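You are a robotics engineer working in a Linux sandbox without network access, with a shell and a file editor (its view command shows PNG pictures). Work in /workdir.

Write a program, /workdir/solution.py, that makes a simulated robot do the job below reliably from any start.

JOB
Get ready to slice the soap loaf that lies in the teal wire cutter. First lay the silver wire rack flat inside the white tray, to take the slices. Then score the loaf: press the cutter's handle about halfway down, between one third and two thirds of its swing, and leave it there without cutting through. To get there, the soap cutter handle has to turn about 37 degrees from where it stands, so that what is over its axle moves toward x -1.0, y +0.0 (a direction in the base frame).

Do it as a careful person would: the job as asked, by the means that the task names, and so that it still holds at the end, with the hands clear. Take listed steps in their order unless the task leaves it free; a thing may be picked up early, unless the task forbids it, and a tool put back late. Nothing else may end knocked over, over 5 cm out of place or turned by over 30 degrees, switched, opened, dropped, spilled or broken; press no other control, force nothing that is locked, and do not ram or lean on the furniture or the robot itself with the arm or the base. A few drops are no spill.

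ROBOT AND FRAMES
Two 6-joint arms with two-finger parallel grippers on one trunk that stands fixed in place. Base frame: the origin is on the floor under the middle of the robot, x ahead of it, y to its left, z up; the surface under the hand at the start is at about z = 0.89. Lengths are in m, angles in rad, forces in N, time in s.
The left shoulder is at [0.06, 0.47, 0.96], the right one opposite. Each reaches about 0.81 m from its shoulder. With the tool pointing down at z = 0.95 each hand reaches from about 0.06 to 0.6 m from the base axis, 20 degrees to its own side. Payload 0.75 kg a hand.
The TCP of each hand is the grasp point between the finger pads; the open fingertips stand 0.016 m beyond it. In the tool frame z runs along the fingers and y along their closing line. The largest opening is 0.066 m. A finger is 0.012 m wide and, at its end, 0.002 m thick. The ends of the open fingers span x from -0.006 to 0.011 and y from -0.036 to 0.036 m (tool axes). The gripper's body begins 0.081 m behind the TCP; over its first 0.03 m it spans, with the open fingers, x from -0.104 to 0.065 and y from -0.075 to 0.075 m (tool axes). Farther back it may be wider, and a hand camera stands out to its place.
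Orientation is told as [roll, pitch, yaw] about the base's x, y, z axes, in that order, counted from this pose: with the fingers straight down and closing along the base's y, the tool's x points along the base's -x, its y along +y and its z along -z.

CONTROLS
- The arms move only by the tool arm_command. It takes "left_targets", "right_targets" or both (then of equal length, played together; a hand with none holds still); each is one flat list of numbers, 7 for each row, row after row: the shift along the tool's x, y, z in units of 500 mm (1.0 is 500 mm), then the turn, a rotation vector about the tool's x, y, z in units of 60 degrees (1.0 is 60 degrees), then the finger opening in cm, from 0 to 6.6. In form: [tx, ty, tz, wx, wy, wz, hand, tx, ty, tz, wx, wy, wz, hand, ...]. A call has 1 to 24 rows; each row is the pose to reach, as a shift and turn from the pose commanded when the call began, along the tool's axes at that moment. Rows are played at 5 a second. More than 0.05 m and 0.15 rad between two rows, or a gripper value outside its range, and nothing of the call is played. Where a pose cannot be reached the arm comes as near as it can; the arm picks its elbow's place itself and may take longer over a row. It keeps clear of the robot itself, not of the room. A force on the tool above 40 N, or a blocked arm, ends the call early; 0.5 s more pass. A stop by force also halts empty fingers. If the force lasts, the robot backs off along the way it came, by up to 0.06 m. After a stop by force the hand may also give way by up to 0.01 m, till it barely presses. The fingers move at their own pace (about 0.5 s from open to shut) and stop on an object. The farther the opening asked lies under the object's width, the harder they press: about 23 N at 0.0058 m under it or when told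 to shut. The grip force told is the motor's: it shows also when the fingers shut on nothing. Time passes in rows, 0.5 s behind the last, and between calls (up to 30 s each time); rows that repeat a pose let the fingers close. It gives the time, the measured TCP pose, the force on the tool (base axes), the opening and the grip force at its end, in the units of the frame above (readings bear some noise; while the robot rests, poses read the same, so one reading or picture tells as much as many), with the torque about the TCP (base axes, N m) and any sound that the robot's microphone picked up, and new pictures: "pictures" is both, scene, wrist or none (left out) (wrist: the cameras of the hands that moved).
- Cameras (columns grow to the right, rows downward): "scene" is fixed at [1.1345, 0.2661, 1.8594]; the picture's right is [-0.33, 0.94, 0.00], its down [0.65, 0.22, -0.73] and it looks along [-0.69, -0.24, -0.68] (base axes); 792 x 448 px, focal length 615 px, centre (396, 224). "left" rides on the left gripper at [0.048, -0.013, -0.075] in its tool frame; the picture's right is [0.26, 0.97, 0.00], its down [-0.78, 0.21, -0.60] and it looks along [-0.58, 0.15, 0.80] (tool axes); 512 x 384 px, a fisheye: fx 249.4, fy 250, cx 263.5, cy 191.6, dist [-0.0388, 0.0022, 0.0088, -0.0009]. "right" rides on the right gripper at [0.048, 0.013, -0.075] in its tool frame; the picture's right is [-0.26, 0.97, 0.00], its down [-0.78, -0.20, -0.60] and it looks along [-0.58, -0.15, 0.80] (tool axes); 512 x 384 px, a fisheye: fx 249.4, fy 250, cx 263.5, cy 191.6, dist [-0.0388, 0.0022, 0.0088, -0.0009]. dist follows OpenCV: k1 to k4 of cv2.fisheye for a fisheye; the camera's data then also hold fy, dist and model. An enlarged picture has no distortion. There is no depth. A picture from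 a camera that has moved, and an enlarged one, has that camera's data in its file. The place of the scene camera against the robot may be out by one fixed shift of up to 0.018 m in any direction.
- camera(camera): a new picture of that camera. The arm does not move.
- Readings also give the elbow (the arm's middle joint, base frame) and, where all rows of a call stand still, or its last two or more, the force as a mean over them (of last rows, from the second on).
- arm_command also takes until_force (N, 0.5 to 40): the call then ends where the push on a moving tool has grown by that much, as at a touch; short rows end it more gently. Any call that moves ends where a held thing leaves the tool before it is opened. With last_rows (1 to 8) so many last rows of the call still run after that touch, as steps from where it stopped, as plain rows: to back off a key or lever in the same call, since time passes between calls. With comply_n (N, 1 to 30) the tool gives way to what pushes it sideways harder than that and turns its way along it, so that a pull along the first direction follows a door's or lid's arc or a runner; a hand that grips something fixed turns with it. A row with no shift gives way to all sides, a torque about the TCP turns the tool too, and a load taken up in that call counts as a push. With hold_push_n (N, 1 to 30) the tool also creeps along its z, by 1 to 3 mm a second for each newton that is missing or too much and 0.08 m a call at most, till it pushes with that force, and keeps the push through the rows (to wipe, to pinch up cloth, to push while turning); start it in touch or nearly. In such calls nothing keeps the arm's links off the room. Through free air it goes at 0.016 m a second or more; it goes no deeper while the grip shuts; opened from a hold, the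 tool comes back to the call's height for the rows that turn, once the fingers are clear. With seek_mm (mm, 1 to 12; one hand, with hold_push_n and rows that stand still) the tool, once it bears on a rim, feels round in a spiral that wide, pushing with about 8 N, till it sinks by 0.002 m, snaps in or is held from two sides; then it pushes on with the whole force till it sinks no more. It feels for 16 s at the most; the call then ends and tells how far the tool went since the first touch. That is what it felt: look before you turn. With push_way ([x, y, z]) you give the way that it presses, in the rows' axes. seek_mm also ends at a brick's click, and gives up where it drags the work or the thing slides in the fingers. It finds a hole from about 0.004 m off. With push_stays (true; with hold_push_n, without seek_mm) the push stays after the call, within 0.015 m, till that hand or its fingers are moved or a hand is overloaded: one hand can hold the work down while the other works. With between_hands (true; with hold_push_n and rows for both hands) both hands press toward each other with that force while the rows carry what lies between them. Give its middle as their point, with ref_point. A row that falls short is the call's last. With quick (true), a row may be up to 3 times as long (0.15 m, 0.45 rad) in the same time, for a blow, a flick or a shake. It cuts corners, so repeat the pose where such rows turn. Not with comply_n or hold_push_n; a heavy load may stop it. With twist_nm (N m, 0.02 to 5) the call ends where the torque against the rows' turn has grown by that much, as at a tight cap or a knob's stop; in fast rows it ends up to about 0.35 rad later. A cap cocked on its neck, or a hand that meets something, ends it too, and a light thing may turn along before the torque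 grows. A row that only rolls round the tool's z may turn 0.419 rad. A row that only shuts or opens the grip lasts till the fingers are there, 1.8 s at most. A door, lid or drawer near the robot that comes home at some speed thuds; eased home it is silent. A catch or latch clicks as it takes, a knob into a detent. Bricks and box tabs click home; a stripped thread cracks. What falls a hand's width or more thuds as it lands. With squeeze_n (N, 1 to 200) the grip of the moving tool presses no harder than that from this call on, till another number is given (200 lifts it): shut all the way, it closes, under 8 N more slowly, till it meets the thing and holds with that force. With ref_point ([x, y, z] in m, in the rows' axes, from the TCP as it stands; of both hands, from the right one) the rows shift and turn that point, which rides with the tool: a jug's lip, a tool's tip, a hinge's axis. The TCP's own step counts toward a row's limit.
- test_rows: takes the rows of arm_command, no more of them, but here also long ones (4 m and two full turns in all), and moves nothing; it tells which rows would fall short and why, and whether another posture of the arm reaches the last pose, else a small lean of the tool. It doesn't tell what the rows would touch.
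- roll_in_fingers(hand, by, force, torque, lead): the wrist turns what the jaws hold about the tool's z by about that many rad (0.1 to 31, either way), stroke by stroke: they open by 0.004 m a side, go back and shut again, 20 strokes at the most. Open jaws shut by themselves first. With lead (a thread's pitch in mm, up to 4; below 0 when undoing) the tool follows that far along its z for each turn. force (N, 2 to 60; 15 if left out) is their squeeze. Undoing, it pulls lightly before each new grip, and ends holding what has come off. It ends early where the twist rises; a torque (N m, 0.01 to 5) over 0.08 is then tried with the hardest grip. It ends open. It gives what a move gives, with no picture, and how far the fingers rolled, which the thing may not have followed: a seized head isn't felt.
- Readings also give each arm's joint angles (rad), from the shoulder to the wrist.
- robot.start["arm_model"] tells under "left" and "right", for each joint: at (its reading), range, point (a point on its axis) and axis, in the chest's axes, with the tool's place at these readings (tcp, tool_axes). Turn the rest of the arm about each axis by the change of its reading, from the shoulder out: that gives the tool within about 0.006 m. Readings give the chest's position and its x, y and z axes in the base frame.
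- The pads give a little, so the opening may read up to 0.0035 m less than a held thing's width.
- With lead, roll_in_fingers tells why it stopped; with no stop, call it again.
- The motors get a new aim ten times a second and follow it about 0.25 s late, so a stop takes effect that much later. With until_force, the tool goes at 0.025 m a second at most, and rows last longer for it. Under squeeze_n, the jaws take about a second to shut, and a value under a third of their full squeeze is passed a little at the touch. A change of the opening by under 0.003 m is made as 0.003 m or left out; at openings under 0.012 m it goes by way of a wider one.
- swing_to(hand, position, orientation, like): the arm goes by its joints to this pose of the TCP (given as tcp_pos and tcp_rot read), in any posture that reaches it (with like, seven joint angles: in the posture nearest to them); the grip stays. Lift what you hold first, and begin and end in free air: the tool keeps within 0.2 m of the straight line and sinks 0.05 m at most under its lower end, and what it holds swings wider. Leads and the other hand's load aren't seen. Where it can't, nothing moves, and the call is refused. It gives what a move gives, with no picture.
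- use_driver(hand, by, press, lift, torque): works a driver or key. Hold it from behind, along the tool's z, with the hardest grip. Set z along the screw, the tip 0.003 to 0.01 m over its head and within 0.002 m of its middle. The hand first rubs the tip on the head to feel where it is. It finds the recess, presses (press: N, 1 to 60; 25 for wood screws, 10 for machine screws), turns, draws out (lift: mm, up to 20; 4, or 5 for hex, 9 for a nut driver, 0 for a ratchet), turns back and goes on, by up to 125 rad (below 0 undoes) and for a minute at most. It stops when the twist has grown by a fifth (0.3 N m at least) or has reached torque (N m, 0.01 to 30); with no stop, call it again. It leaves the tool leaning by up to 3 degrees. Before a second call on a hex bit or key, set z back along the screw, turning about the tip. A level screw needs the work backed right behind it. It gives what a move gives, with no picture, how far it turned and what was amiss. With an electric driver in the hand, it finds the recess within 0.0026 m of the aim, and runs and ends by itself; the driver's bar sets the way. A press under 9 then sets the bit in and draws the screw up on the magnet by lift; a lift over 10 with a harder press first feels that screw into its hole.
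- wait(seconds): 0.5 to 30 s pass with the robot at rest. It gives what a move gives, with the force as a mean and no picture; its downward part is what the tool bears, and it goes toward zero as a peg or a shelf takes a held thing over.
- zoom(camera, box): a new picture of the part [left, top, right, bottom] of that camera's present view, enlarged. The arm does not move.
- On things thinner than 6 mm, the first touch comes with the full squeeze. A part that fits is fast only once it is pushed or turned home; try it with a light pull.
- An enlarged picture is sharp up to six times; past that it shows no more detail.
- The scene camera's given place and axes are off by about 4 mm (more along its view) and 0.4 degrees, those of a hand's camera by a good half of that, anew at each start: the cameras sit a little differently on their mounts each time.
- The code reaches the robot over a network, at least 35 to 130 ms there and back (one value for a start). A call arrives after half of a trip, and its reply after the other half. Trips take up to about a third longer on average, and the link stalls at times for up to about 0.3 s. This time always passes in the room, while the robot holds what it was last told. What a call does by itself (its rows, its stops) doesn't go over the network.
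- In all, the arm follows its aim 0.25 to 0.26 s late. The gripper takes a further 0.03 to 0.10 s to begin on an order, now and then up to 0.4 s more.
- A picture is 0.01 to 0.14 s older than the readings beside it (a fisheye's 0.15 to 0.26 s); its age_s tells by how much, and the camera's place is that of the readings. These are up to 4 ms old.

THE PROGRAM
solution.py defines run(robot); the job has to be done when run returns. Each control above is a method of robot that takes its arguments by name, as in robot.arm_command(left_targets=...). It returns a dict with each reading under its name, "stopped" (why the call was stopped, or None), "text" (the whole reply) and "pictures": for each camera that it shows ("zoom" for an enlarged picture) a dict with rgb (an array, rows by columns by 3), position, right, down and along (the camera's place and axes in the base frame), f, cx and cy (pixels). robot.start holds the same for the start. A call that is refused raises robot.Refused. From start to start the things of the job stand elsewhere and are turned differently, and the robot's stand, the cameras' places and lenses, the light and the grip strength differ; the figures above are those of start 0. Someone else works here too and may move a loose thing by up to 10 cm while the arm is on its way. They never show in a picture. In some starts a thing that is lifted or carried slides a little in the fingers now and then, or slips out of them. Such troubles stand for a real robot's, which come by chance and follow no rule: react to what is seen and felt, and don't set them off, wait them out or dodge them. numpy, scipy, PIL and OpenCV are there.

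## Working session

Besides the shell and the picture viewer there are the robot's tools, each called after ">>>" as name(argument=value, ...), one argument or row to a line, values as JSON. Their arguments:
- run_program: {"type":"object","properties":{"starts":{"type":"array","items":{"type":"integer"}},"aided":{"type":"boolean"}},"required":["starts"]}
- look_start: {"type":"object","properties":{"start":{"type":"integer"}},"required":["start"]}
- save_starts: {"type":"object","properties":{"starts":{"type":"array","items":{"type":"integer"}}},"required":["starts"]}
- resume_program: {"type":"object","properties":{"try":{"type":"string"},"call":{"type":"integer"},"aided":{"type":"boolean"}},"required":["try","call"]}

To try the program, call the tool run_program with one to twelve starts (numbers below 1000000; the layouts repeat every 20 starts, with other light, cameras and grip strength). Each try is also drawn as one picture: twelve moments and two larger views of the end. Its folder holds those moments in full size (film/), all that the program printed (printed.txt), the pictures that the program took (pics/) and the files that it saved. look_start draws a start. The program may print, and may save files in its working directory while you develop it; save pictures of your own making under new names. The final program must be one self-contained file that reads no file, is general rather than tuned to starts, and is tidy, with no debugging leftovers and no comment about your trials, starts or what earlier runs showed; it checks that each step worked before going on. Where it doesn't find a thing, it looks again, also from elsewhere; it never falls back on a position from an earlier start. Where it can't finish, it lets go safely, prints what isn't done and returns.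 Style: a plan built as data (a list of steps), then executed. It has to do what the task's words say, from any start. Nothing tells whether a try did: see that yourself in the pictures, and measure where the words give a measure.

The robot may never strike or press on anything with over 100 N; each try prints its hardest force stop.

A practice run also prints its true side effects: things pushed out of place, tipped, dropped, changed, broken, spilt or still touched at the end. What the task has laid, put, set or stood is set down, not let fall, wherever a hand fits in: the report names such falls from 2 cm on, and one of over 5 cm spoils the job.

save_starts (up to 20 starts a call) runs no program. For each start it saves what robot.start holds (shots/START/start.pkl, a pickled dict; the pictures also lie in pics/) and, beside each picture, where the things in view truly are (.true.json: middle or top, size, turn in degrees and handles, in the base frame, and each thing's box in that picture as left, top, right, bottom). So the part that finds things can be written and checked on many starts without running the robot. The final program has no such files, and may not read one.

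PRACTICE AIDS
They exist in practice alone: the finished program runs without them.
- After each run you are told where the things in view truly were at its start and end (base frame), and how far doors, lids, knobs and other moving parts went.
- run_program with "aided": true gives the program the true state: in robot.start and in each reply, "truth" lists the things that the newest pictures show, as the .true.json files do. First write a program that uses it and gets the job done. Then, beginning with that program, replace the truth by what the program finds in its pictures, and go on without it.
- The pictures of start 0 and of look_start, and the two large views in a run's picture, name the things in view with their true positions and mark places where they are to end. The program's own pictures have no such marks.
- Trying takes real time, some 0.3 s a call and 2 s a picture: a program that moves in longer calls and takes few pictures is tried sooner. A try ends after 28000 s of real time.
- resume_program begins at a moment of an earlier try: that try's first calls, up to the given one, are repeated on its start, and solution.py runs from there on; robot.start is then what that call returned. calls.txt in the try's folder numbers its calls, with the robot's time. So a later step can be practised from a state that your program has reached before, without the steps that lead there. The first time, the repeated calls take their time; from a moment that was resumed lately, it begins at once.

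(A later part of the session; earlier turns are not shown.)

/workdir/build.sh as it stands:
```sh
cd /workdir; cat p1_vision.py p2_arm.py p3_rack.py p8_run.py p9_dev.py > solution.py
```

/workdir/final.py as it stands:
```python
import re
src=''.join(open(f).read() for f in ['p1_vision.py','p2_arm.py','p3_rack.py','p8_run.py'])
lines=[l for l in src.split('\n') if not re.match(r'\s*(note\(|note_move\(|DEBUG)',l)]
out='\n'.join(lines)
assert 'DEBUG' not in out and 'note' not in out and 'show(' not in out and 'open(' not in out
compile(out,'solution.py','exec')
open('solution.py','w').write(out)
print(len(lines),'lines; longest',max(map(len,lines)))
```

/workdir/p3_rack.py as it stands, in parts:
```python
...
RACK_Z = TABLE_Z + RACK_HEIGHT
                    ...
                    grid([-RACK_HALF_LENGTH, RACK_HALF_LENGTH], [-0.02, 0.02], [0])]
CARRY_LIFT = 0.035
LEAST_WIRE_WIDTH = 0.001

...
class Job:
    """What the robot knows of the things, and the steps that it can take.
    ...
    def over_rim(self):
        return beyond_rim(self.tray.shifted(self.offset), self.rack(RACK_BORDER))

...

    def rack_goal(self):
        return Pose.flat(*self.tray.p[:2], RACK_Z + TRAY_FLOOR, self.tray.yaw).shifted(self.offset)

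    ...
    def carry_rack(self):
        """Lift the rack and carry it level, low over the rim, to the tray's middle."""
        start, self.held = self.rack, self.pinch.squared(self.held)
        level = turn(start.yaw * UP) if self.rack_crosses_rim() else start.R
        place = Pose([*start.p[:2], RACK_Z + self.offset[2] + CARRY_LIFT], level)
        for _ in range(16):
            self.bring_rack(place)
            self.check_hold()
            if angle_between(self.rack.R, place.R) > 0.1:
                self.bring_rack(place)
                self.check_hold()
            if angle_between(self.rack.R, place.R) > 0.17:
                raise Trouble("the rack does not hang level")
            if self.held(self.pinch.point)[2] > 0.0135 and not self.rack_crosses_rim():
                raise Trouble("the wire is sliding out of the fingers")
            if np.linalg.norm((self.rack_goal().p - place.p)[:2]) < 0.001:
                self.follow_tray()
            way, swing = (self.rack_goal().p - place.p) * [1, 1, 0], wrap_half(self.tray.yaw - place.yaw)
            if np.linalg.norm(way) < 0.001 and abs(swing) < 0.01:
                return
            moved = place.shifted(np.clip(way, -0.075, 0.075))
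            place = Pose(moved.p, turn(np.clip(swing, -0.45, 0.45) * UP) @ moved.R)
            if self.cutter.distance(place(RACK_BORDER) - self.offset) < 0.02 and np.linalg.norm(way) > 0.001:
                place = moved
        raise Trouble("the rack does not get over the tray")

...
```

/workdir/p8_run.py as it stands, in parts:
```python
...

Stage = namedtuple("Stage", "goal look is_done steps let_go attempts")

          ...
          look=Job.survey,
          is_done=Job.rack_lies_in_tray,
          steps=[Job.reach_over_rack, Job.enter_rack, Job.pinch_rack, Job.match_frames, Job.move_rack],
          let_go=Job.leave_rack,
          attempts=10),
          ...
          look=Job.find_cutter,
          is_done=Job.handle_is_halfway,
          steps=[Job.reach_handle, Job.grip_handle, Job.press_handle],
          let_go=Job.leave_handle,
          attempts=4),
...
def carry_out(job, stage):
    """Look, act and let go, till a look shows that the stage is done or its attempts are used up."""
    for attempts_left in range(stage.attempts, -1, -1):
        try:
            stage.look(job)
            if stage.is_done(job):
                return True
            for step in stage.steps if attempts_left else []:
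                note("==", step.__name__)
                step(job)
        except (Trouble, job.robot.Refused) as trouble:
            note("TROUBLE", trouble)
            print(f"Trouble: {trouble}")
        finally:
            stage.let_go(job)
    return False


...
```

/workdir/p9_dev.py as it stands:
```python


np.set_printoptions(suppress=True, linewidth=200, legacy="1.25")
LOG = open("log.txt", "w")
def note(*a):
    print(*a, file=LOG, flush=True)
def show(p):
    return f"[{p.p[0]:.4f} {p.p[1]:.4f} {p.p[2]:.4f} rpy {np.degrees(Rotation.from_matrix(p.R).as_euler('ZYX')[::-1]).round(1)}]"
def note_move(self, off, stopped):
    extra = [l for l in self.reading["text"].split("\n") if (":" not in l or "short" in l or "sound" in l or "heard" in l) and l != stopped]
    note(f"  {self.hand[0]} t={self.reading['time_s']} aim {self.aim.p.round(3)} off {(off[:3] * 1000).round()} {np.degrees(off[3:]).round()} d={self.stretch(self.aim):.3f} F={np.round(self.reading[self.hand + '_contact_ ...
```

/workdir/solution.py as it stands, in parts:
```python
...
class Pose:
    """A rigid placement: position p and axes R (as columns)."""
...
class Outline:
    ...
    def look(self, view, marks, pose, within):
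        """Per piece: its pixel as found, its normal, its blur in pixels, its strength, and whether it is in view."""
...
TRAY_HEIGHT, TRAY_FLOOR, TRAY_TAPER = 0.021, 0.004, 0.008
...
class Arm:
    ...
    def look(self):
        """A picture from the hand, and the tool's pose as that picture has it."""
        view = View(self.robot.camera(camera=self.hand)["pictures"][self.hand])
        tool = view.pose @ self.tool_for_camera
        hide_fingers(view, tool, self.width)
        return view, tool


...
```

```bash
cd /workdir && python - <<'E'
s=open('p3_rack.py').read()
s=s.replace("CARRY_LIFT = 0.035\n","CARRY_LIFT, SHIFT_LIFT = 0.035, 0.014  # over the tray's rim, and within it\n")
s=s.replace('''    def rack_goal(self):
''','''    def rack_is_centred(self):
        return np.linalg.norm((self.rack.p - self.rack_goal().p)[:2]) < 0.026

    def rack_goal(self):
''')
old='''        place = Pose([*start.p[:2], RACK_Z + self.offset[2] + CARRY_LIFT], level)
'''
new='''        inside = self.over_rim().max() < -TRAY_TAPER
        place = Pose([*start.p[:2], start.p[2] + SHIFT_LIFT if inside else RACK_Z + self.offset[2] + CARRY_LIFT], level)
'''
assert old in s
s=s.replace(old,new)
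open('p3_rack.py','w').write(s)
r=open('p8_run.py').read()
r=r.replace('"goal look is_done steps let_go attempts"','"goal look is_done is_neat steps let_go attempts"')
r=r.replace('''          is_done=Job.rack_lies_in_tray,
''','''          is_done=Job.rack_lies_in_tray,
          is_neat=Job.rack_is_centred,
''')
r=r.replace('''          is_done=Job.handle_is_halfway,
''','''          is_done=Job.handle_is_halfway,
          is_neat=Job.handle_is_halfway,
''')
old='''    """Look, act and let go, till a look shows that the stage is done or its attempts are used up."""
    for attempts_left in range(stage.attempts, -1, -1):
        try:
            stage.look(job)
            if stage.is_done(job):
                return True
'''
new='''    """Look, act and let go, till a look shows that the stage is done or its attempts are used up.

    What is done but not neat is touched up twice at most, while there are attempts to spare.
    """
    touch_ups = 2
    for attempts_left in range(stage.attempts, -1, -1):
        try:
            stage.look(job)
            if stage.is_done(job):
                if stage.is_neat(job) or touch_ups == 0 or attempts_left < 3:
                    return True
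                touch_ups -= 1
'''
assert old in r
r=r.replace(old,new)
open('p8_run.py','w').write(r)
E
sh build.sh && python -c "import ast;ast.parse(open('solution.py').read())" && echo ok
```

```text
ok
```

>>> run_program(
  starts=[107,101],
)

```text
start 107: the program ran to its end; ended at 210 s after 119 calls; force stops 1, the hardest at 40 N; side effects: none; picture: runs/026_start107/film.png
truly, at the start (base frame, m): wire drying rack middle [0.652, -0.292, 0.901], turned 101.0 degrees; white drying tray top [0.422, -0.295, 0.894], turned 88.0 degrees; soap cutter handle middle [0.636, 0.1, 1.049], turned to 74.0 degrees (shut 0.0, open 74.0); alcohol spray bottle trigger middle [0.38, -0.609, 1.07], turned to -0.0 degrees (shut 0.0, open 20.0); soap loaf middle [0.442, 0.504, 0.939], turned -166.0 degrees; alcohol spray bottle middle [0.38, -0.64, 1.002], turned -90.0 degrees; soap loaf middle [0.471, 0.411, 0.939], turned -166.0 degrees; drying tray middle [0.422, -0.295, 0.901], turned 88.0 degrees; tenth wire peg middle [0.559, 0.22, 1.138], turned to -0.0 degrees (shut 0.0, open 360.0); scrap tub middle [0.4, 0.74, 0.93], turned 93.0 degrees; seventh wire peg middle [0.559, 0.134, 1.138], turned to -0.0 degrees (shut 0.0, open 360.0)
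truly, at the end (base frame, m): wire drying rack middle [0.421, -0.297, 0.905], turned 90.0 degrees; white drying tray top [0.418, -0.294, 0.894], turned 89.0 degrees; soap cutter handle middle [0.561, 0.1, 1.048], turned to 38.9 degrees (shut 0.0, open 74.0); alcohol spray bottle trigger middle [0.38, -0.609, 1.07], turned to -0.0 degrees (shut 0.0, open 20.0); alcohol spray bottle middle [0.38, -0.64, 1.002], turned -90.0 degrees; soap loaf middle [0.442, 0.504, 0.939], turned -166.0 degrees; soap loaf middle [0.471, 0.411, 0.939], turned -166.0 degrees; tenth wire peg middle [0.447, 0.22, 1.077], turned to -0.0 degrees (shut 0.0, open 360.0); ninth wire peg middle [0.447, 0.191, 1.077], turned to 0.0 degrees (shut 0.0, open 360.0); eighth wire peg middle [0.447, 0.163, 1.077], turned to -0.0 degrees (shut 0.0, open 360.0); drying tray middle [0.418, -0.294, 0.901], turned 89.0 degrees; seventh wire peg middle [0.447, 0.134, 1.077], turned to -0.0 degrees (shut 0.0, open 360.0); scrap tub middle [0.4, 0.74, 0.93], turned 93.0 degrees; sixth wire peg middle [0.447, 0.106, 1.077], turned to 0.0 degrees (shut 0.0, open 360.0)
truly, parts that move: soap cutter handle turns from 0 (shut) to 74 (open) degrees: 74 at the start, 38.9 to 74.3 on the way, 38.9 at the end; alcohol spray bottle trigger turns from 0 (shut) to 20 (open) degrees: -0 at the start, -0 to -0 on the way, -0 at the end; tenth wire peg turns from 0 (shut) to 360 (open) degrees: -0 at the start, -0 to -0 on the way, -0 at the end; seventh wire peg turns from 0 (shut) to 360 (open) degrees: -0 at the start, -0 to -0 on the way, -0 at the end; first wire peg turns from 0 (shut) to 360 (open) degrees: 0 at the start, 0 to 0 on the way, 0 at the end; second wire peg turns from 0 (shut) to 360 (open) degrees: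 -0 at the start, -0 to -0 on the way, -0 at the end; third wire peg turns from 0 (shut) to 360 (open) degrees: -0 at the start, -0 to -0 on the way, -0 at the end; fourth wire peg turns from 0 (shut) to 360 (open) degrees: -0 at the start, -0 to -0 on the way, -0 at the end
Trouble: the right arm was stopped: stopped in row 4 (right hand): the held thing left the tool; the commanded pose is now the measured one
Done: lay the wire rack flat inside the tray
Done: press the cutter's handle halfway down

start 101: the program ran to its end; ended at 155 s after 86 calls; force stops 1, the hardest at 40 N; side effects: none; picture: runs/026_start101/film.png
truly, at the start (base frame, m): wire drying rack middle [0.697, -0.253, 0.901], turned -92.0 degrees; white drying tray top [0.39, -0.3, 0.894], turned 90.0 degrees; soap cutter handle middle [0.636, 0.1, 1.049], turned to 74.0 degrees (shut 0.0, open 74.0); alcohol spray bottle trigger middle [0.38, -0.609, 1.07], turned to -0.0 degrees (shut 0.0, open 20.0); soap loaf middle [0.442, 0.504, 0.939], turned -166.0 degrees; alcohol spray bottle middle [0.38, -0.64, 1.002], turned -90.0 degrees; soap loaf middle [0.471, 0.411, 0.939], turned -166.0 degrees; drying tray middle [0.39, -0.3, 0.901], turned 90.0 degrees; scrap tub middle [0.4, 0.74, 0.93], turned 93.0 degrees
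truly, at the end (base frame, m): wire drying rack middle [0.391, -0.3, 0.905], turned -91.0 degrees; white drying tray top [0.39, -0.3, 0.894], turned 90.0 degrees; soap cutter handle middle [0.561, 0.1, 1.048], turned to 38.9 degrees (shut 0.0, open 74.0); alcohol spray bottle trigger middle [0.38, -0.609, 1.07], turned to -0.0 degrees (shut 0.0, open 20.0); alcohol spray bottle middle [0.38, -0.64, 1.002], turned -90.0 degrees; soap loaf middle [0.442, 0.504, 0.939], turned -166.0 degrees; tenth wire peg middle [0.447, 0.22, 1.077], turned to -0.0 degrees (shut 0.0, open 360.0); soap loaf middle [0.471, 0.411, 0.939], turned -166.0 degrees; ninth wire peg middle [0.447, 0.191, 1.077], turned to 0.0 degrees (shut 0.0, open 360.0); drying tray middle [0.39, -0.3, 0.901], turned 90.0 degrees; eighth wire peg middle [0.447, 0.163, 1.077], turned to -0.0 degrees (shut 0.0, open 360.0); seventh wire peg middle [0.447, 0.134, 1.077], turned to -0.0 degrees (shut 0.0, open 360.0); scrap tub middle [0.4, 0.74, 0.93], turned 93.0 degrees; sixth wire peg middle [0.447, 0.105, 1.077], turned to 0.0 degrees (shut 0.0, open 360.0)
truly, parts that move: soap cutter handle turns from 0 (shut) to 74 (open) degrees: 74 at the start, 38.9 to 74.6 on the way, 38.9 at the end; alcohol spray bottle trigger turns from 0 (shut) to 20 (open) degrees: -0 at the start, -0 to -0 on the way, -0 at the end; first wire peg turns from 0 (shut) to 360 (open) degrees: 0 at the start, 0 to 0 on the way, 0 at the end; kitchen scale tare button slides from 0 (shut) to 2 (open) mm: -0 at the start, -0 to -0 on the way, -0 at the end; tenth wire peg turns from 0 (shut) to 360 (open) degrees: -0 at the start, -0 to -0 on the way, -0 at the end; eleventh wire peg turns from 0 (shut) to 360 (open) degrees: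 -0 at the start, -0 to -0 on the way, -0 at the end; ninth wire peg turns from 0 (shut) to 360 (open) degrees: 0 at the start, 0 to 0 on the way, 0 at the end; eighth wire peg turns from 0 (shut) to 360 (open) degrees: -0 at the start, -0 to -0 on the way, -0 at the end
Done: lay the wire rack flat inside the tray
Done: press the cutter's handle halfway down
```

```bash
cd /workdir && python summ.py 026; echo; grep -n -B4 -A3 "passed its limit" runs/026_start107/log.txt | cut -c1-230; echo ------; grep -n -B4 -A3 "passed its limit" runs/026_start101/log.txt | cut -c1-230; echo -----; awk '/== move_rack/{n++} n>=2' runs/026_start107/log.txt | awk '/== reach_handle/{exit} {print}' | cut -c1-200
```

```text
026_start101 rim0.251 
   [False,-1,0,-12,12,1] n=3 w=0.0022 bite=4.6 off[7,-6,0] z: h3 h-3 rim0.141 
   [True,-1,0,0,3,-1] n=4 w=0.0015 bite=7.5 off[7,-9,2] z: 37 36 36 37 h33 h3 h-1 rim-0.036 
   H 0.51 0.65 0.59 0.49 74.4/0.0174 F40 39.0/0.0129 end  39.5 (0.73, 0.86)
026_start107 rim0.194 
   [False,1,0,0,3,-1] n=4 w=0.0024 bite=5.7 off[-3,-5,-3] z: h2 h-1 rim0.133 
   [True,1,0,6,3,-1] n=6 w=0.0017 bite=6.5 off[-1,-5,4] z: 31 !!the right arm was stopped: stopped in row 4 (right hand): the held  rim0.114 
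   [True,-1,0,0,0,1] n=3 w=0.0017 bite=5.9 off[-4,-6,0] z: 36 37 36 36 h34 h8 h4 h1 h-2 rim-0.037 
   H 0.53 0.58 0.52 74.4/0.0182 F40 39.7/0.0129 end  39.3 (0.76, 0.89)

170-  l t=193.6 aim [0.602 0.155 1.184] off [-1.  1. -3.] [0. 0. 0.] d=0.576 F=[-20.  11. -12.] w=0.05 
171-  l t=195.2 aim [0.602 0.155 1.184] off [-0.  1. -4.] [ 1.  1. -0.] d=0.576 F=[-24.  13.  -8.] w=0.0182 
172-== press_handle
173-angle 74.4 0.0182
174:  l t=199.8 aim [0.441 0.157 1.123] off [20.  2.  8.] [ 1. -1.  0.] d=0.435 F=[-11.   8.  -5.] w=0.0129 stopped in row 21 (left hand): the force on the tool passed its limit at 40 N (the readings are from after the stop); the 
175-angle 39.7 0.0129
176-  l t=200.8 aim [0.46  0.159 1.135] off [-0.  0. -4.] [ 0.  1. -0.] d=0.451 F=[-13.   9.  -8.] w=0.013 
177-  l t=203.3 aim [0.46  0.159 1.135] off [-0.  0. -4.] [ 0.  1. -0.] d=0.451 F=[-2.  2. -3.] w=0.056 
------
117-  l t=138.9 aim [0.598 0.151 1.189] off [ 0.  0. -4.] [ 1.  0. -0.] d=0.578 F=[-22.  14. -16.] w=0.05 
118-  l t=140.5 aim [0.598 0.151 1.189] off [ 1. -0. -6.] [ 1.  1. -0.] d=0.578 F=[-8.  5.  0.] w=0.0174 
119-== press_handle
120-angle 74.4 0.0174
121:  l t=145.2 aim [0.437 0.152 1.124] off [14. -2. 14.] [ 2. -3. -2.] d=0.436 F=[-10.   7.  -5.] w=0.0129 stopped in row 21 (left hand): the force on the tool passed its limit at 40 N (the readings are from after the stop); the 
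122-angle 39.0 0.0129
123-  l t=146.3 aim [0.451 0.15  1.142] off [ 0.  0. -4.] [0. 1. 0.] d=0.450 F=[-13.  11.  -9.] w=0.0128 
124-  l t=148.1 aim [0.451 0.15  1.142] off [ 2.  0. -2.] [-0.  0.  0.] d=0.450 F=[-8.  6. -8.] w=0.0561 
-----
== move_rack
  r t=98.0 aim [ 0.608 -0.343  0.967] off [  3.   1. -10.] [-0.  0.  0.] d=0.602 F=[17.  2.  2.] w=0.0017 
   hold [0.6095 -0.3429 0.9453 rpy [ 4.8 -3.1 89.2]] (22.7, 23, 0.0, 0)
   slid [ 0.2 -0.  -0.2] [-1.5  0.1  0.2] 0.0017
  r t=100.2 aim [ 0.585 -0.327  0.98 ] off [ -1.  -3. -29.] [-1.  4. -0.] d=0.587 F=[ 1. -1. -7.] w=0.0017 
  r t=101.9 aim [ 0.562 -0.312  0.988] off [  3.  -2. -19.] [-1.  2. -0.] d=0.571 F=[16.  4.  6.] w=0.0 stopped in row 4 (right hand): the held thing left the tool; the commanded pose is now the measu
TROUBLE the right arm was stopped: stopped in row 4 (right hand): the held thing left the tool; the commanded pose is now the measured one
  r t=103.5 aim [ 0.565 -0.314  0.969] off [-0. -0.  0.] [0. 0. 0.] d=0.574 F=[17.  4.  6.] w=0.0099 
  r t=105.2 aim [ 0.569 -0.321  1.029] off [-2.  0.  6.] [ 0. -1.  0.] d=0.599 F=[-33.  -6. -13.] w=0.0099 
  r t=110.7 aim [ 0.347 -0.405  1.181] off [ 4.  3. -1.] [ 0. -0. -0.] d=0.514 F=[14.  4. 10.] w=0.0099 
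  r t=112.1 aim [ 0.3   -0.47   1.194] off [ 3. -1.  0.] [ 0. -0.  0.] d=0.496 F=[12.  2. 11.] w=0.0099 
cutter [0.6012 0.1005 0.9269 rpy [-0.  -0.  -0.2]] 74.3 (0.81, 0.97)
tray [0.4201 -0.2914 0.9110 rpy [ 0.   0.  89.3]] [0.4224 -0.2914 0.9110 rpy [-0.  -0.  88.4]] ([3.2, 9.8, 9.2, 14.2], 1.0, 1.0, 0.0, 1.73)
rack in scene [0.5923 -0.3229 0.9097 rpy [ 0.4 -2.6 86.8]] (114.3, 118, 20.6, 22) beyond rim 0.114
== reach_over_rack
plan (True, -1, 0, 0, 0, 1, 0.09, 0.084) [0.4212 -0.2965 0.9181 rpy [ 0.   0.  88.4]]
  r t=124.3 aim [ 0.515 -0.321  1.048] off [-4. -0.  4.] [ 0. -1.  0.] d=0.557 F=[-22.  -6. -11.] w=0.0659 
  r t=125.9 aim [ 0.562 -0.334  1.032] off [-2.  2.  4.] [ 0. -1.  0.] d=0.586 F=[-29.  -7. -13.] w=0.0659 
rack [0.5816 -0.3187 0.9074 rpy [ 4.1 -3.1 89.4]] (91.2, 98, 12.2, 14)
plan (True, -1, 0, 0, 0, 1, 0.09, 0.084) [0.4212 -0.2965 0.9181 rpy [ 0.   0.  88.4]]
  r t=129.3 aim [ 0.565 -0.323  0.996] off [-2. -2.  7.] [-0. -0. -0.] d=0.586 F=[-16.  -4.  -3.] w=0.0659 
rack [0.5836 -0.3219 0.9084 rpy [ 4.4 -3.5 89.2]] (82.9, 88, 11.3, 12)
plan (True, -1, 0, 0, 0, 1, 0.09, 0.084) [0.4212 -0.2965 0.9181 rpy [ 0.   0.  88.4]]
== enter_rack
  r t=133.0 aim [ 0.586 -0.32   0.943] off [-3.  0.  5.] [-0.  0.  0.] d=0.588 F=[-28.  -7.  -5.] w=0.0125 
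rack [0.5874 -0.3246 0.9094 rpy [ 4.7 -3.6 88.8]] (39.7, 41, 3.9, 4)
   miss [ 4.8 -8.1 28.3] lean [  1.  -0. -89.]
  r t=136.3 aim [ 0.593 -0.324  0.929] off [-2.  1.  6.] [-0. -0.  0.] d=0.589 F=[-26.  -6.  -2.] w=0.0125 
rack [0.5890 -0.3262 0.9100 rpy [ 4.  -3.8 88.7]] (39.0, 40, 3.0, 3)
   miss [ 1.9 -0.3 14.3] lean [  1.   0. -89.]
  r t=139.8 aim [ 0.593 -0.325  0.915] off [0. 2. 7.] [ 0. -0. -0.] d=0.584 F=[10.  3.  6.] w=0.0125 
rack [0.5890 -0.3264 0.9096 rpy [ 3.6 -3.7 88.5]] (37.4, 38, 3.0, 3)
   miss [1.3 2.  1.8] lean [  0.   0. -90.]
== pinch_rack
  r t=142.9 aim [ 0.593 -0.325  0.915] off [-0.  2.  6.] [-0. -0. -0.] d=0.584 F=[-26.  -6.  -1.] w=0.0017 
   hold [0.5907 -0.3251 0.9090 rpy [ 2.8 -3.5 88.7]] (23.4, 24, 0.0, 0)
   slid [ 0.1 -2.5 -1.2] [ 0.6  0.  -0.2] 0.0017
pinched 0.0017 19.8 [0.0035 0.0000 0.0101 rpy [ 178.8    0.3 -179.5]] [ 3.5  0.  10.1]
== match_frames
offset [-0.0036 -0.0056  0.0002] [0.5952 -0.3209 0.9105 rpy [-0.  -0.  88.1]] (89.0, 118, 16.0, 22)
== move_rack
  r t=146.4 aim [ 0.592 -0.324  0.956] off [  0.  -2. -10.] [-0.  1.  0.] d=0.592 F=[-15.  -3.  -9.] w=0.0017 
  r t=147.6 aim [ 0.592 -0.324  0.966] off [-0. -2. -7.] [-0.  1.  0.] d=0.595 F=[-18.  -5. -10.] w=0.0017 
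   hold [0.5903 -0.3261 0.9471 rpy [ 3.8 -3.3 88.9]] (23.8, 24, 0.0, 0)
   slid [-0.1 -0.1 -0.6] [ 0.1  0.2 -0.2] 0.0017
  r t=149.7 aim [ 0.567 -0.314  0.976] off [  0.  -1. -16.] [-0.  2.  0.] d=0.578 F=[35.  9.  5.] w=0.0017 
  r t=150.9 aim [ 0.542 -0.304  0.974] off [ -0.  -2. -14.] [-1.  2.  0.] d=0.558 F=[30.  9.  4.] w=0.0017 
  r t=152.3 aim [ 0.517 -0.294  0.972] off [  0.  -2. -13.] [-1.  1. -0.] d=0.538 F=[25.  8.  3.] w=0.0017 
   hold [0.5153 -0.2975 0.9478 rpy [ 4.1 -2.6 88.4]] (23.9, 24, 0.0, 0)
   slid [-0.1  0.1  0.2] [ 0.1  0.4 -0.1] 0.0017
  r t=154.3 aim [ 0.492 -0.294  0.971] off [  1.  -3. -12.] [-1.  1. -0.] d=0.516 F=[24.  8.  2.] w=0.0017 
  r t=155.6 aim [ 0.467 -0.294  0.969] off [ -0.  -3. -10.] [-1.  1.  0.] d=0.494 F=[21.  6.  2.] w=0.0017 
  r t=156.8 aim [ 0.442 -0.294  0.967] off [ 1. -2. -8.] [-1.  1.  0.] d=0.472 F=[21.  7.  1.] w=0.0017 
   hold [0.4410 -0.2977 0.9467 rpy [ 3.  -2.2 88.5]] (23.7, 24, 0.0, 0)
   slid [-0.   0.1 -0.2] [ 0.7  0.4 -0.1] 0.0017
  r t=158.6 aim [ 0.42  -0.294  0.965] off [ 1. -2. -7.] [-1.  1.  0.] d=0.454 F=[18.  6.  1.] w=0.0017 
   hold [0.4183 -0.2970 0.9467 rpy [ 3.7 -3.5 88.5]] (24.0, 24, 0.0, 0)
   slid [ 0.   0.  -0.1] [-0.2 -0.7 -0.1] 0.0017
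height 0.0338
  r t=161.5 aim [ 0.42  -0.294  0.924] off [ 2. -0.  8.] [ 0. -1. -0.] d=0.437 F=[4. 1. 6.] w=0.0017 
height 0.0081
  r t=162.5 aim [ 0.42  -0.294  0.919] off [ 2. -1.  9.] [ 0. -1.  0.] d=0.435 F=[4. 0. 6.] w=0.0018 
height 0.0036
  r t=163.5 aim [ 0.42  -0.294  0.914] off [ 2. -0. 11.] [ 0. -1. -0.] d=0.433 F=[ 4.  1. 13.] w=0.0018 
height 0.0011
  r t=164.5 aim [ 0.42  -0.294  0.909] off [ 2.  0. 13.] [ 1. -2.  0.] d=0.432 F=[ 5.  3. 15.] w=0.0018 
height -0.0017
  r t=165.4 aim [ 0.422 -0.294  0.923] off [-2. -1.  4.] [ 0. -1.  0.] d=0.438 F=[-15.  -6.  -4.] w=0.0017 
  r t=167.0 aim [ 0.422 -0.294  0.923] off [-2. -1.  4.] [ 0. -1.  0.] d=0.438 F=[-13.  -6.  -3.] w=0.0095 
  r t=169.1 aim [ 0.423 -0.299  0.987] off [ -2.   1. -10.] [-1.  1.  0.] d=0.465 F=[ -1.  -0. -10.] w=0.0095 
  r t=174.5 aim [ 0.3   -0.47   1.194] off [ 4. -1.  1.] [ 1. -0.  0.] d=0.496 F=[13.  1. 10.] w=0.0095 
  r t=175.3 aim [ 0.3   -0.47   1.194] off [ 3. -2.  0.] [ 1. -0.  0.] d=0.496 F=[12.  1. 11.] w=0.0095 
cutter [0.6007 0.1005 0.9266 rpy [-0.1 -0.  -0.2]] 74.4 (0.8, 0.97)
tray [0.4201 -0.2908 0.9110 rpy [ 0.   0.  88.5]] [0.4233 -0.2915 0.9110 rpy [ 0.  -0.  88.5]] ([3.2, 9.8, 4.7, 14.8], 0.99, 1.0, 0.0, 1.65)
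rack in scene [0.4250 -0.2940 0.9138 rpy [-1.1 -2.  88.1]] (112.7, 118, 17.5, 22) beyond rim -0.037
cutter [0.6010 0.1005 0.9271 rpy [-0.   0.  -0.3]] 74.4 (0.81, 0.96)
```

```bash
cd /workdir && cat > probe_resume.py <<'E'


_run = run
def run(robot):
    start = dict(robot.start)
    start["pictures"] = {h: robot.camera(camera=h)["pictures"][h] for h in ("left", "right")}
    class Proxy:
        def __getattr__(self, k):
            return start if k == "start" else getattr(robot, k)
    _run(Proxy())
E
cat mkdrop.sh; head -40 probe_drop.py; sh build.sh; cat probe_resume.py >> solution.py
```

```text
cd /workdir; cat p1_vision.py p2_arm.py p3_rack.py p8_run.py p9_dev.py probe_drop.py > solution.py; echo "DROP_AT = $1" >> solution.py

_run, _go, _init = run, Arm.go, Job.__init__
STATE = {"armed": True}
def init(self, robot):
    _init(self, robot); STATE["job"] = self
def go(self, *goals, **options):
    _go(self, *goals, **options)
    job = STATE["job"]
    if STATE["armed"] and self.hand == "right" and job.held is not None and job.pinch.lifts:
        centre = (self.pose @ job.held).p
        if beyond_rim(job.tray.shifted(job.offset), centre) < DROP_AT:
            STATE["armed"] = False
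            note("DROP", centre.round(3), beyond_rim(job.tray.shifted(job.offset), centre))
            self.set_grip(0.008); self.set_grip(0)
            raise Trouble("dropped for the test")
Arm.go, Job.__init__ = go, init
def run(robot):
    robot.start.update({k: v for k, v in robot.wait(seconds=0.5).items() if k != "pictures"})
    for hand in ("left", "right"):
        if hand not in robot.start.setdefault("pictures", {}):
            robot.start["pictures"][hand] = robot.camera(camera=hand)["pictures"][hand]
    del PLAN[1:]
    _run(robot)
```

>>> resume_program(
  try="025_start107",
  call=71,
)

```text
start 107: the program ran to its end; ended at 241 s after 62 calls; force stops 0; side effects: none; picture: runs/027_start107/film.png
truly, at the start (base frame, m): wire drying rack middle [0.652, -0.292, 0.901], turned 101.0 degrees; white drying tray top [0.422, -0.295, 0.894], turned 88.0 degrees; soap cutter handle middle [0.636, 0.1, 1.049], turned to 74.0 degrees (shut 0.0, open 74.0); alcohol spray bottle trigger middle [0.38, -0.609, 1.07], turned to -0.0 degrees (shut 0.0, open 20.0); soap loaf middle [0.442, 0.504, 0.939], turned -166.0 degrees; alcohol spray bottle middle [0.38, -0.64, 1.002], turned -90.0 degrees; soap loaf middle [0.471, 0.411, 0.939], turned -166.0 degrees; drying tray middle [0.422, -0.295, 0.901], turned 88.0 degrees; tenth wire peg middle [0.559, 0.22, 1.138], turned to -0.0 degrees (shut 0.0, open 360.0); scrap tub middle [0.4, 0.74, 0.93], turned 93.0 degrees; seventh wire peg middle [0.559, 0.134, 1.138], turned to -0.0 degrees (shut 0.0, open 360.0)
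truly, at the end (base frame, m): wire drying rack middle [0.45, -0.298, 0.905], turned 90.0 degrees; white drying tray top [0.422, -0.295, 0.894], turned 88.0 degrees; soap cutter handle middle [0.559, 0.1, 1.048], turned to 38.0 degrees (shut 0.0, open 74.0); alcohol spray bottle trigger middle [0.38, -0.609, 1.07], turned to -0.0 degrees (shut 0.0, open 20.0); soap loaf middle [0.442, 0.504, 0.939], turned -166.0 degrees; alcohol spray bottle middle [0.38, -0.64, 1.002], turned -90.0 degrees; tenth wire peg middle [0.445, 0.22, 1.074], turned to -0.0 degrees (shut 0.0, open 360.0); soap loaf middle [0.471, 0.411, 0.939], turned -166.0 degrees; ninth wire peg middle [0.445, 0.191, 1.074], turned to 0.0 degrees (shut 0.0, open 360.0); eighth wire peg middle [0.445, 0.163, 1.074], turned to -0.0 degrees (shut 0.0, open 360.0); seventh wire peg middle [0.445, 0.134, 1.074], turned to -0.0 degrees (shut 0.0, open 360.0); drying tray middle [0.422, -0.295, 0.901], turned 88.0 degrees; scrap tub middle [0.4, 0.74, 0.93], turned 93.0 degrees; sixth wire peg middle [0.445, 0.106, 1.074], turned to 0.0 degrees (shut 0.0, open 360.0)
truly, parts that move: soap cutter handle turns from 0 (shut) to 74 (open) degrees: 74 at the start, 37.8 to 74.5 on the way, 38 at the end; alcohol spray bottle trigger turns from 0 (shut) to 20 (open) degrees: -0 at the start, -0 to -0 on the way, -0 at the end; tenth wire peg turns from 0 (shut) to 360 (open) degrees: -0 at the start, -0 to -0 on the way, -0 at the end; seventh wire peg turns from 0 (shut) to 360 (open) degrees: -0 at the start, -0 to -0 on the way, -0 at the end; fourth wire peg turns from 0 (shut) to 360 (open) degrees: -0 at the start, -0 to -0 on the way, -0 at the end; first wire peg turns from 0 (shut) to 360 (open) degrees: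 0 at the start, 0 to 0 on the way, 0 at the end; second wire peg turns from 0 (shut) to 360 (open) degrees: -0 at the start, -0 to -0 on the way, -0 at the end; third wire peg turns from 0 (shut) to 360 (open) degrees: -0 at the start, -0 to -0 on the way, -0 at the end
Trouble: the wire is not between the fingers
Trouble: the right arm was stopped: stopped in row 3 (right hand): the held thing left the tool; the commanded pose is now the measured one
Done: lay the wire rack flat inside the tray
Done: press the cutter's handle halfway down
```

```bash
cd /workdir && awk '/== reach_handle/{exit} {print}' runs/027_start107/log.txt | cut -c1-190
```

```text
cutter [0.6013 0.1004 0.9276 rpy [-0.   0.  -0.3]] 74.4 (0.78, 0.96)
tray [0.4240 -0.2917 0.9110 rpy [ 0.   0.  87.9]] [0.4269 -0.2923 0.9110 rpy [ 0.  -0.  87.8]] ([3.2, 9.8, 3.3, 14.9], 0.98, 1.0, 0.0, 1.62)
rack in scene [0.4689 -0.2952 0.9101 rpy [-0.7 -1.1 87.5]] (116.4, 118, 20.9, 22) beyond rim -0.017
== reach_over_rack
plan (True, -1, 0, 0, 0, 1, 0.089, 0.085) [0.4269 -0.2923 0.9145 rpy [ 0.   0.  87.8]]
  r t=135.3 aim [ 0.468 -0.292  1.029] off [-7.  1.  3.] [-1.  0. -0.] d=0.517 F=[-16.  -7.  -6.] w=0.0659 
  r t=136.3 aim [ 0.468 -0.292  1.029] off [-7.  1.  3.] [-1.  0. -0.] d=0.517 F=[-14.  -6.  -4.] w=0.0659 
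rack [0.4579 -0.2955 0.9116 rpy [ 3.8 -2.6 88.7]] (81.9, 83, 10.9, 11)
plan (True, -1, 0, 0, 0, 1, 0.089, 0.085) [0.4269 -0.2923 0.9145 rpy [ 0.   0.  87.8]]
  r t=139.6 aim [ 0.461 -0.294  1.   ] off [-4.  0.  8.] [-0. -1.  0.] d=0.506 F=[3. 1. 7.] w=0.0659 
rack [0.4597 -0.2957 0.9122 rpy [ 3.8 -2.9 88.7]] (83.5, 85, 10.9, 11)
plan (True, -1, 0, 0, 0, 1, 0.089, 0.085) [0.4269 -0.2923 0.9145 rpy [ 0.   0.  87.8]]
== enter_rack
  r t=143.1 aim [ 0.462 -0.293  0.947] off [-4. -0.  9.] [-0. -1.  0.] d=0.484 F=[2. 3. 8.] w=0.0126 
rack [0.4635 -0.2998 0.9130 rpy [ 3.8 -3.3 88.2]] (41.6, 42, 4.0, 4)
   miss [ 4.8 -9.  33.2] lean [  1.  -1. -89.]
  r t=146.4 aim [ 0.47  -0.298  0.928] off [-4.  1.  8.] [-0. -1.  0.] d=0.483 F=[3. 2. 8.] w=0.0126 
rack [0.4654 -0.2998 0.9133 rpy [ 4.1 -2.8 87.9]] (40.6, 41, 4.0, 4)
   miss [ 0.7 -1.1 13.7] lean [  0.  -1. -88.]
  r t=149.7 aim [ 0.471 -0.298  0.914] off [-4. -0.  8.] [-0. -1.  0.] d=0.479 F=[3. 2. 6.] w=0.0126 
rack [0.4662 -0.3003 0.9131 rpy [ 3.7 -2.7 87.7]] (37.7, 38, 4.0, 4)
   miss [-0.2 -0.9 -0.4] lean [  0.  -1. -89.]
== pinch_rack
  r t=152.8 aim [ 0.471 -0.298  0.914] off [-4.  0.  6.] [-0. -1.  0.] d=0.479 F=[-5. -2.  2.] w=0.0001 
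TROUBLE the wire is not between the fingers
  r t=154.4 aim [ 0.471 -0.298  0.914] off [-5. -0.  6.] [-0. -1.  0.] d=0.479 F=[4. 3. 5.] w=0.0102 
  r t=156.4 aim [ 0.469 -0.301  0.98 ] off [ -5.   0. -13.] [-1.  2.  0.] d=0.502 F=[ -1.  -0. -10.] w=0.0102 
  r t=161.8 aim [ 0.322 -0.448  1.217] off [-1.  1. -0.] [-0.  0.  0.] d=0.528 F=[13.  2. 12.] w=0.0102 
  r t=162.9 aim [ 0.307 -0.47   1.225] off [-1. -1. -0.] [-0.  0.  0.] d=0.527 F=[10.  2.  6.] w=0.0102 
cutter [0.6009 0.1007 0.9266 rpy [-0.   0.  -0.3]] 74.3 (0.82, 0.97)
tray [0.4240 -0.2917 0.9110 rpy [ 0.  0. 88.]] [0.4269 -0.2924 0.9110 rpy [ 0.  -0.  87.9]] ([3.2, 9.8, 3.1, 14.9], 1.0, 1.0, 0.0, 1.62)
rack in scene [0.4709 -0.2945 0.9140 rpy [-1.2 -2.2 88. ]] (112.9, 118, 17.7, 22) beyond rim -0.016
== reach_over_rack
plan (True, -1, 0, 0, 0, 1, 0.089, 0.085) [0.4269 -0.2924 0.9145 rpy [ 0.   0.  87.9]]
  r t=172.6 aim [ 0.47  -0.292  1.033] off [-8. -0.  4.] [-1.  0. -0.] d=0.517 F=[-15.  -6.  -5.] w=0.0657 
  r t=173.6 aim [ 0.47  -0.292  1.033] off [-8. -0.  4.] [-1. -0. -0.] d=0.517 F=[-14.  -5.  -4.] w=0.0657 
rack [0.4561 -0.2947 0.9119 rpy [ 3.9 -2.7 89.8]] (79.9, 81, 10.9, 11)
plan (True, -1, 0, 0, 0, 1, 0.089, 0.085) [0.4269 -0.2924 0.9145 rpy [ 0.   0.  87.9]]
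  r t=177.1 aim [ 0.459 -0.293  1.   ] off [-4.  2. 10.] [-0. -1. -0.] d=0.506 F=[3. 2. 8.] w=0.0657 
rack [0.4580 -0.2950 0.9127 rpy [ 3.7 -2.8 89.7]] (84.9, 86, 10.9, 11)
plan (True, -1, 0, 0, 0, 1, 0.089, 0.085) [0.4269 -0.2924 0.9145 rpy [ 0.   0.  87.9]]
== enter_rack
  r t=180.6 aim [ 0.46  -0.293  0.948] off [-3.  0.  9.] [-0. -1.  0.] d=0.484 F=[5. 2. 7.] w=0.0127 
rack [0.4622 -0.2991 0.9131 rpy [ 3.7 -3.3 89.3]] (41.6, 42, 4.0, 4)
   miss [ 5.3 -8.4 33.8] lean [  1.  -1. -89.]
  r t=184.2 aim [ 0.468 -0.297  0.928] off [-4.  2.  9.] [-0. -1.  0.] d=0.481 F=[2. 2. 7.] w=0.0127 
rack [0.4636 -0.2992 0.9131 rpy [ 3.5 -2.9 88.9]] (39.7, 40, 4.0, 4)
   miss [ 2.3 -2.4 14.4] lean [  1.  -1. -89.]
  r t=187.4 aim [ 0.469 -0.299  0.913] off [-3.  1.  9.] [-0. -1.  0.] d=0.477 F=[2. 0. 7.] w=0.0127 
rack [0.4648 -0.3000 0.9132 rpy [ 3.4 -2.8 88.7]] (37.4, 38, 3.9, 4)
   miss [-0.3 -0.2 -0.6] lean [  1.  -0. -89.]
== pinch_rack
  r t=190.6 aim [ 0.469 -0.299  0.913] off [-3.  1.  8.] [-0. -1.  0.] d=0.477 F=[3. 2. 7.] w=0.0018 
   hold [0.4649 -0.2988 0.9135 rpy [ 3.5 -3.4 89.3]] (22.4, 23, 0.0, 0)
   slid [-0.  -1.4 -0.8] [-0.2 -0.7 -0.6] 0.0018
pinched 0.0018 19.8 [0.0025 -0.0002 0.0070 rpy [-179.4    1.1 -179.5]] [ 2.5 -0.2  7. ]
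== match_frames
== move_rack
  r t=193.9 aim [ 0.466 -0.298  0.935] off [ -6.  -2. -10.] [-1.  1. -0.] d=0.482 F=[-6. -2. -8.] w=0.0017 
  r t=194.9 aim [ 0.466 -0.298  0.945] off [ -6.  -2. -13.] [-1.  2. -0.] d=0.486 F=[ -2.  -2. -10.] w=0.0017 
   hold [0.4594 -0.3011 0.9239 rpy [ 6.  -1.7 89.6]] (22.8, 23, 0.0, 0)
   slid [-0.2 -0.2  0.1] [-0.8  0.6 -0.3] 0.0017
  r t=197.6 aim [ 0.447 -0.294  0.948] off [-3. -1. -7.] [-1.  1.  0.] d=0.470 F=[5. 2. 3.] w=0.0 stopped in row 3 (right hand): the held thing left the tool; the commanded pose is now the m
TROUBLE the right arm was stopped: stopped in row 3 (right hand): the held thing left the tool; the commanded pose is now the measured one
  r t=199.0 aim [ 0.444 -0.296  0.941] off [ 0. -0.  0.] [-0. -0.  0.] d=0.470 F=[-4. -2. -1.] w=0.0099 
  r t=200.8 aim [ 0.448 -0.297  1.001] off [ -1.   1. -15.] [-1.  2.  0.] d=0.498 F=[-1.  1. -9.] w=0.0099 
  r t=206.2 aim [ 0.307 -0.47   1.225] off [ 5.  0. -2.] [ 0.  0. -0.] d=0.527 F=[14.  0. 12.] w=0.0099 
  r t=207.0 aim [ 0.307 -0.47   1.225] off [ 4. -1. -2.] [ 0.  0. -0.] d=0.527 F=[11.  1.  8.] w=0.0099 
cutter [0.6011 0.1006 0.9269 rpy [-0.  -0.  -0.2]] 74.3 (0.8, 0.96)
tray [0.4239 -0.2917 0.9110 rpy [ 0.   0.  87.9]] [0.4269 -0.2924 0.9110 rpy [ 0.  -0.  87.9]] ([3.3, 9.8, 3.8, 14.9], 0.98, 1.0, 0.0, 1.63)
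rack in scene [0.4533 -0.2955 0.9140 rpy [-1.1 -2.2 88.9]] (112.7, 118, 17.4, 22) beyond rim -0.031
cutter [0.6011 0.1005 0.9270 rpy [-0.   0.  -0.3]] 74.3 (0.81, 0.96)
```

```bash
cd /workdir && ls runs/027_start107/pics | grep png | tr '\n' ' '; python -c "
from PIL import Image
import glob
fs=sorted(glob.glob('runs/027_start107/pics/*_right.png'))
print(fs)
sel=[fs[i] for i in (-9,-8,-4,-3,-2,-1)]
W=Image.new('RGB',(1536,768))
for i,f in enumerate(sel): W.paste(Image.open(f).convert('RGB').crop((150,60,406,252)).resize((512,384)),((i%3)*512,(i//3)*384))
W.save('v107b.png'); print(sel)
"
```

```text
090_left.png 091_right.png 092_scene.png 093_zoom.png 097_right.png 099_right.png 102_right.png 104_right.png 106_right.png 114_scene.png 115_zoom.png 119_right.png 121_right.png 123_right.png 126_right.png 128_right.png 130_right.png 131_zoom.png 132_zoom.png 136_right.png 143_scene.png 144_zoom.png 145_scene.png 147_left.png 149_left.png 152_left.png 161_scene.png ['runs/027_start107/pics/091_right.png', 'runs/027_start107/pics/097_right.png', 'runs/027_start107/pics/099_right.png', 'runs/027_start107/pics/102_right.png', 'runs/027_start107/pics/104_right.png', 'runs/027_start107/pics/106_right.png', 'runs/027_start107/pics/119_right.png', 'runs/027_start107/pics/121_right.png', 'runs/027_start107/pics/123_right.png', 'runs/027_start107/pics/126_right.png', 'runs/027_start107/pics/128_right.png', 'runs/027_start107/pics/130_right.png', 'runs/027_start107/pics/136_right.png']
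['runs/027_start107/pics/104_right.png', 'runs/027_start107/pics/106_right.png', 'runs/027_start107/pics/126_right.png', 'runs/027_start107/pics/128_right.png', 'runs/027_start107/pics/130_right.png', 'runs/027_start107/pics/136_right.png']
```

View /workdir/v107b.png

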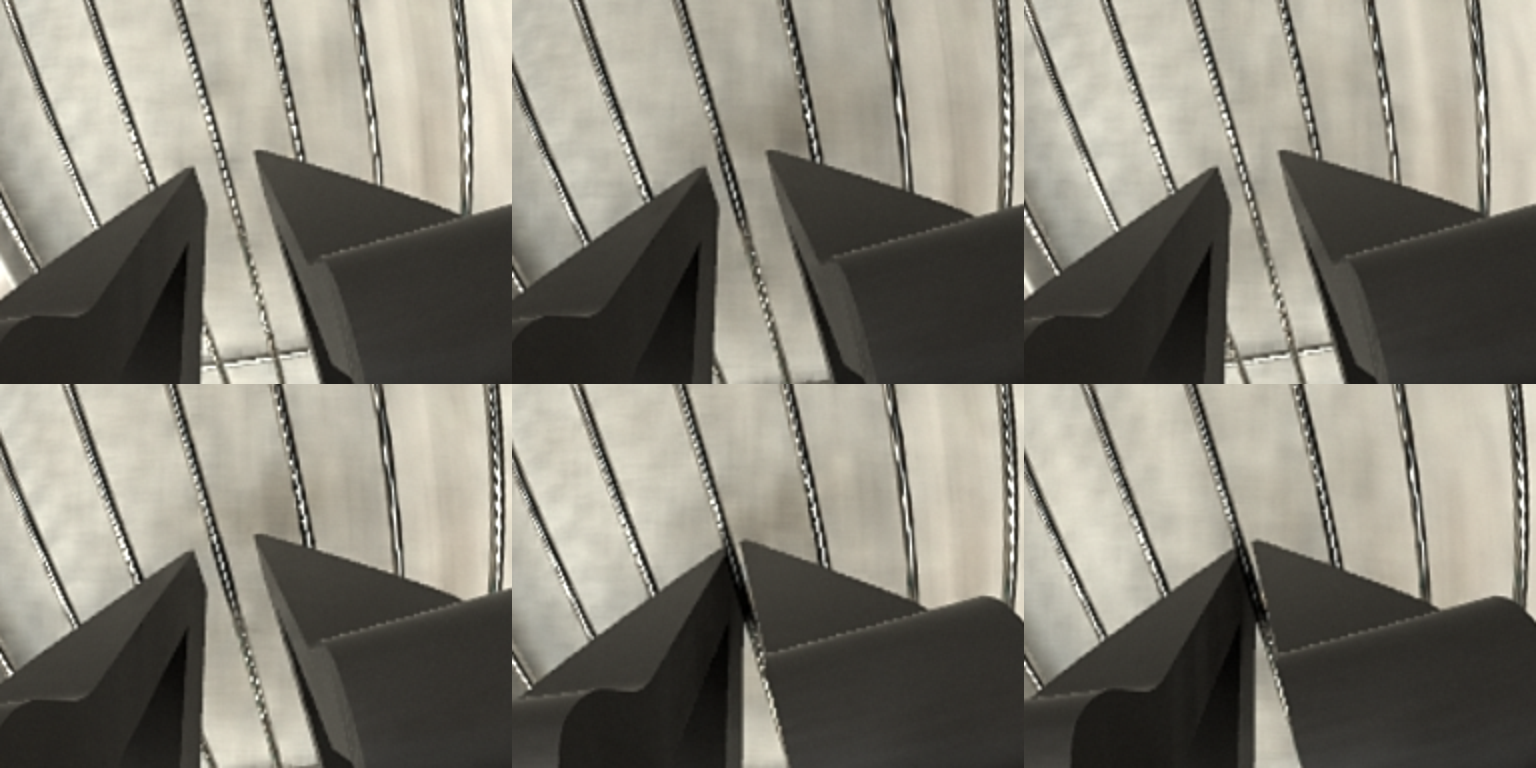

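```bash
cd /workdir && python final.py && tail -52 solution.py && python -m pyflakes solution.py 2>/dev/null
```

```text
1190 lines; longest 120

# ---------------------------------------------------------------- the plan

Stage = namedtuple("Stage", "goal look is_done is_neat steps let_go attempts")

PLAN = [
    Stage(goal="lay the wire rack flat inside the tray",
          look=Job.survey,
          is_done=Job.rack_lies_in_tray,
          is_neat=Job.rack_is_centred,
          steps=[Job.reach_over_rack, Job.enter_rack, Job.pinch_rack, Job.match_frames, Job.move_rack],
          let_go=Job.leave_rack,
          attempts=10),
    Stage(goal="press the cutter's handle halfway down",
          look=Job.find_cutter,
          is_done=Job.handle_is_halfway,
          is_neat=Job.handle_is_halfway,
          steps=[Job.reach_handle, Job.grip_handle, Job.press_handle],
          let_go=Job.leave_handle,
          attempts=4),
]


def carry_out(job, stage):
    """Look, act and let go, till a look shows that the stage is done or its attempts are used up.

    What is done but not neat is touched up twice at most, while there are attempts to spare.
    """
    touch_ups = 2
    for attempts_left in range(stage.attempts, -1, -1):
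        try:
            stage.look(job)
            if stage.is_done(job):
                if stage.is_neat(job) or touch_ups == 0 or attempts_left < 3:
                    return True
                touch_ups -= 1
            for step in stage.steps if attempts_left else []:
                step(job)
        except (Trouble, job.robot.Refused) as trouble:
            print(f"Trouble: {trouble}")
        finally:
            stage.let_go(job)
    return False


def run(robot):
    job = Job(robot)
    for index, stage in enumerate(PLAN):
        if not carry_out(job, stage):
            print("Not done: " + "; ".join(later.goal for later in PLAN[index:]))
            return
        print(f"Done: {stage.goal}")
```

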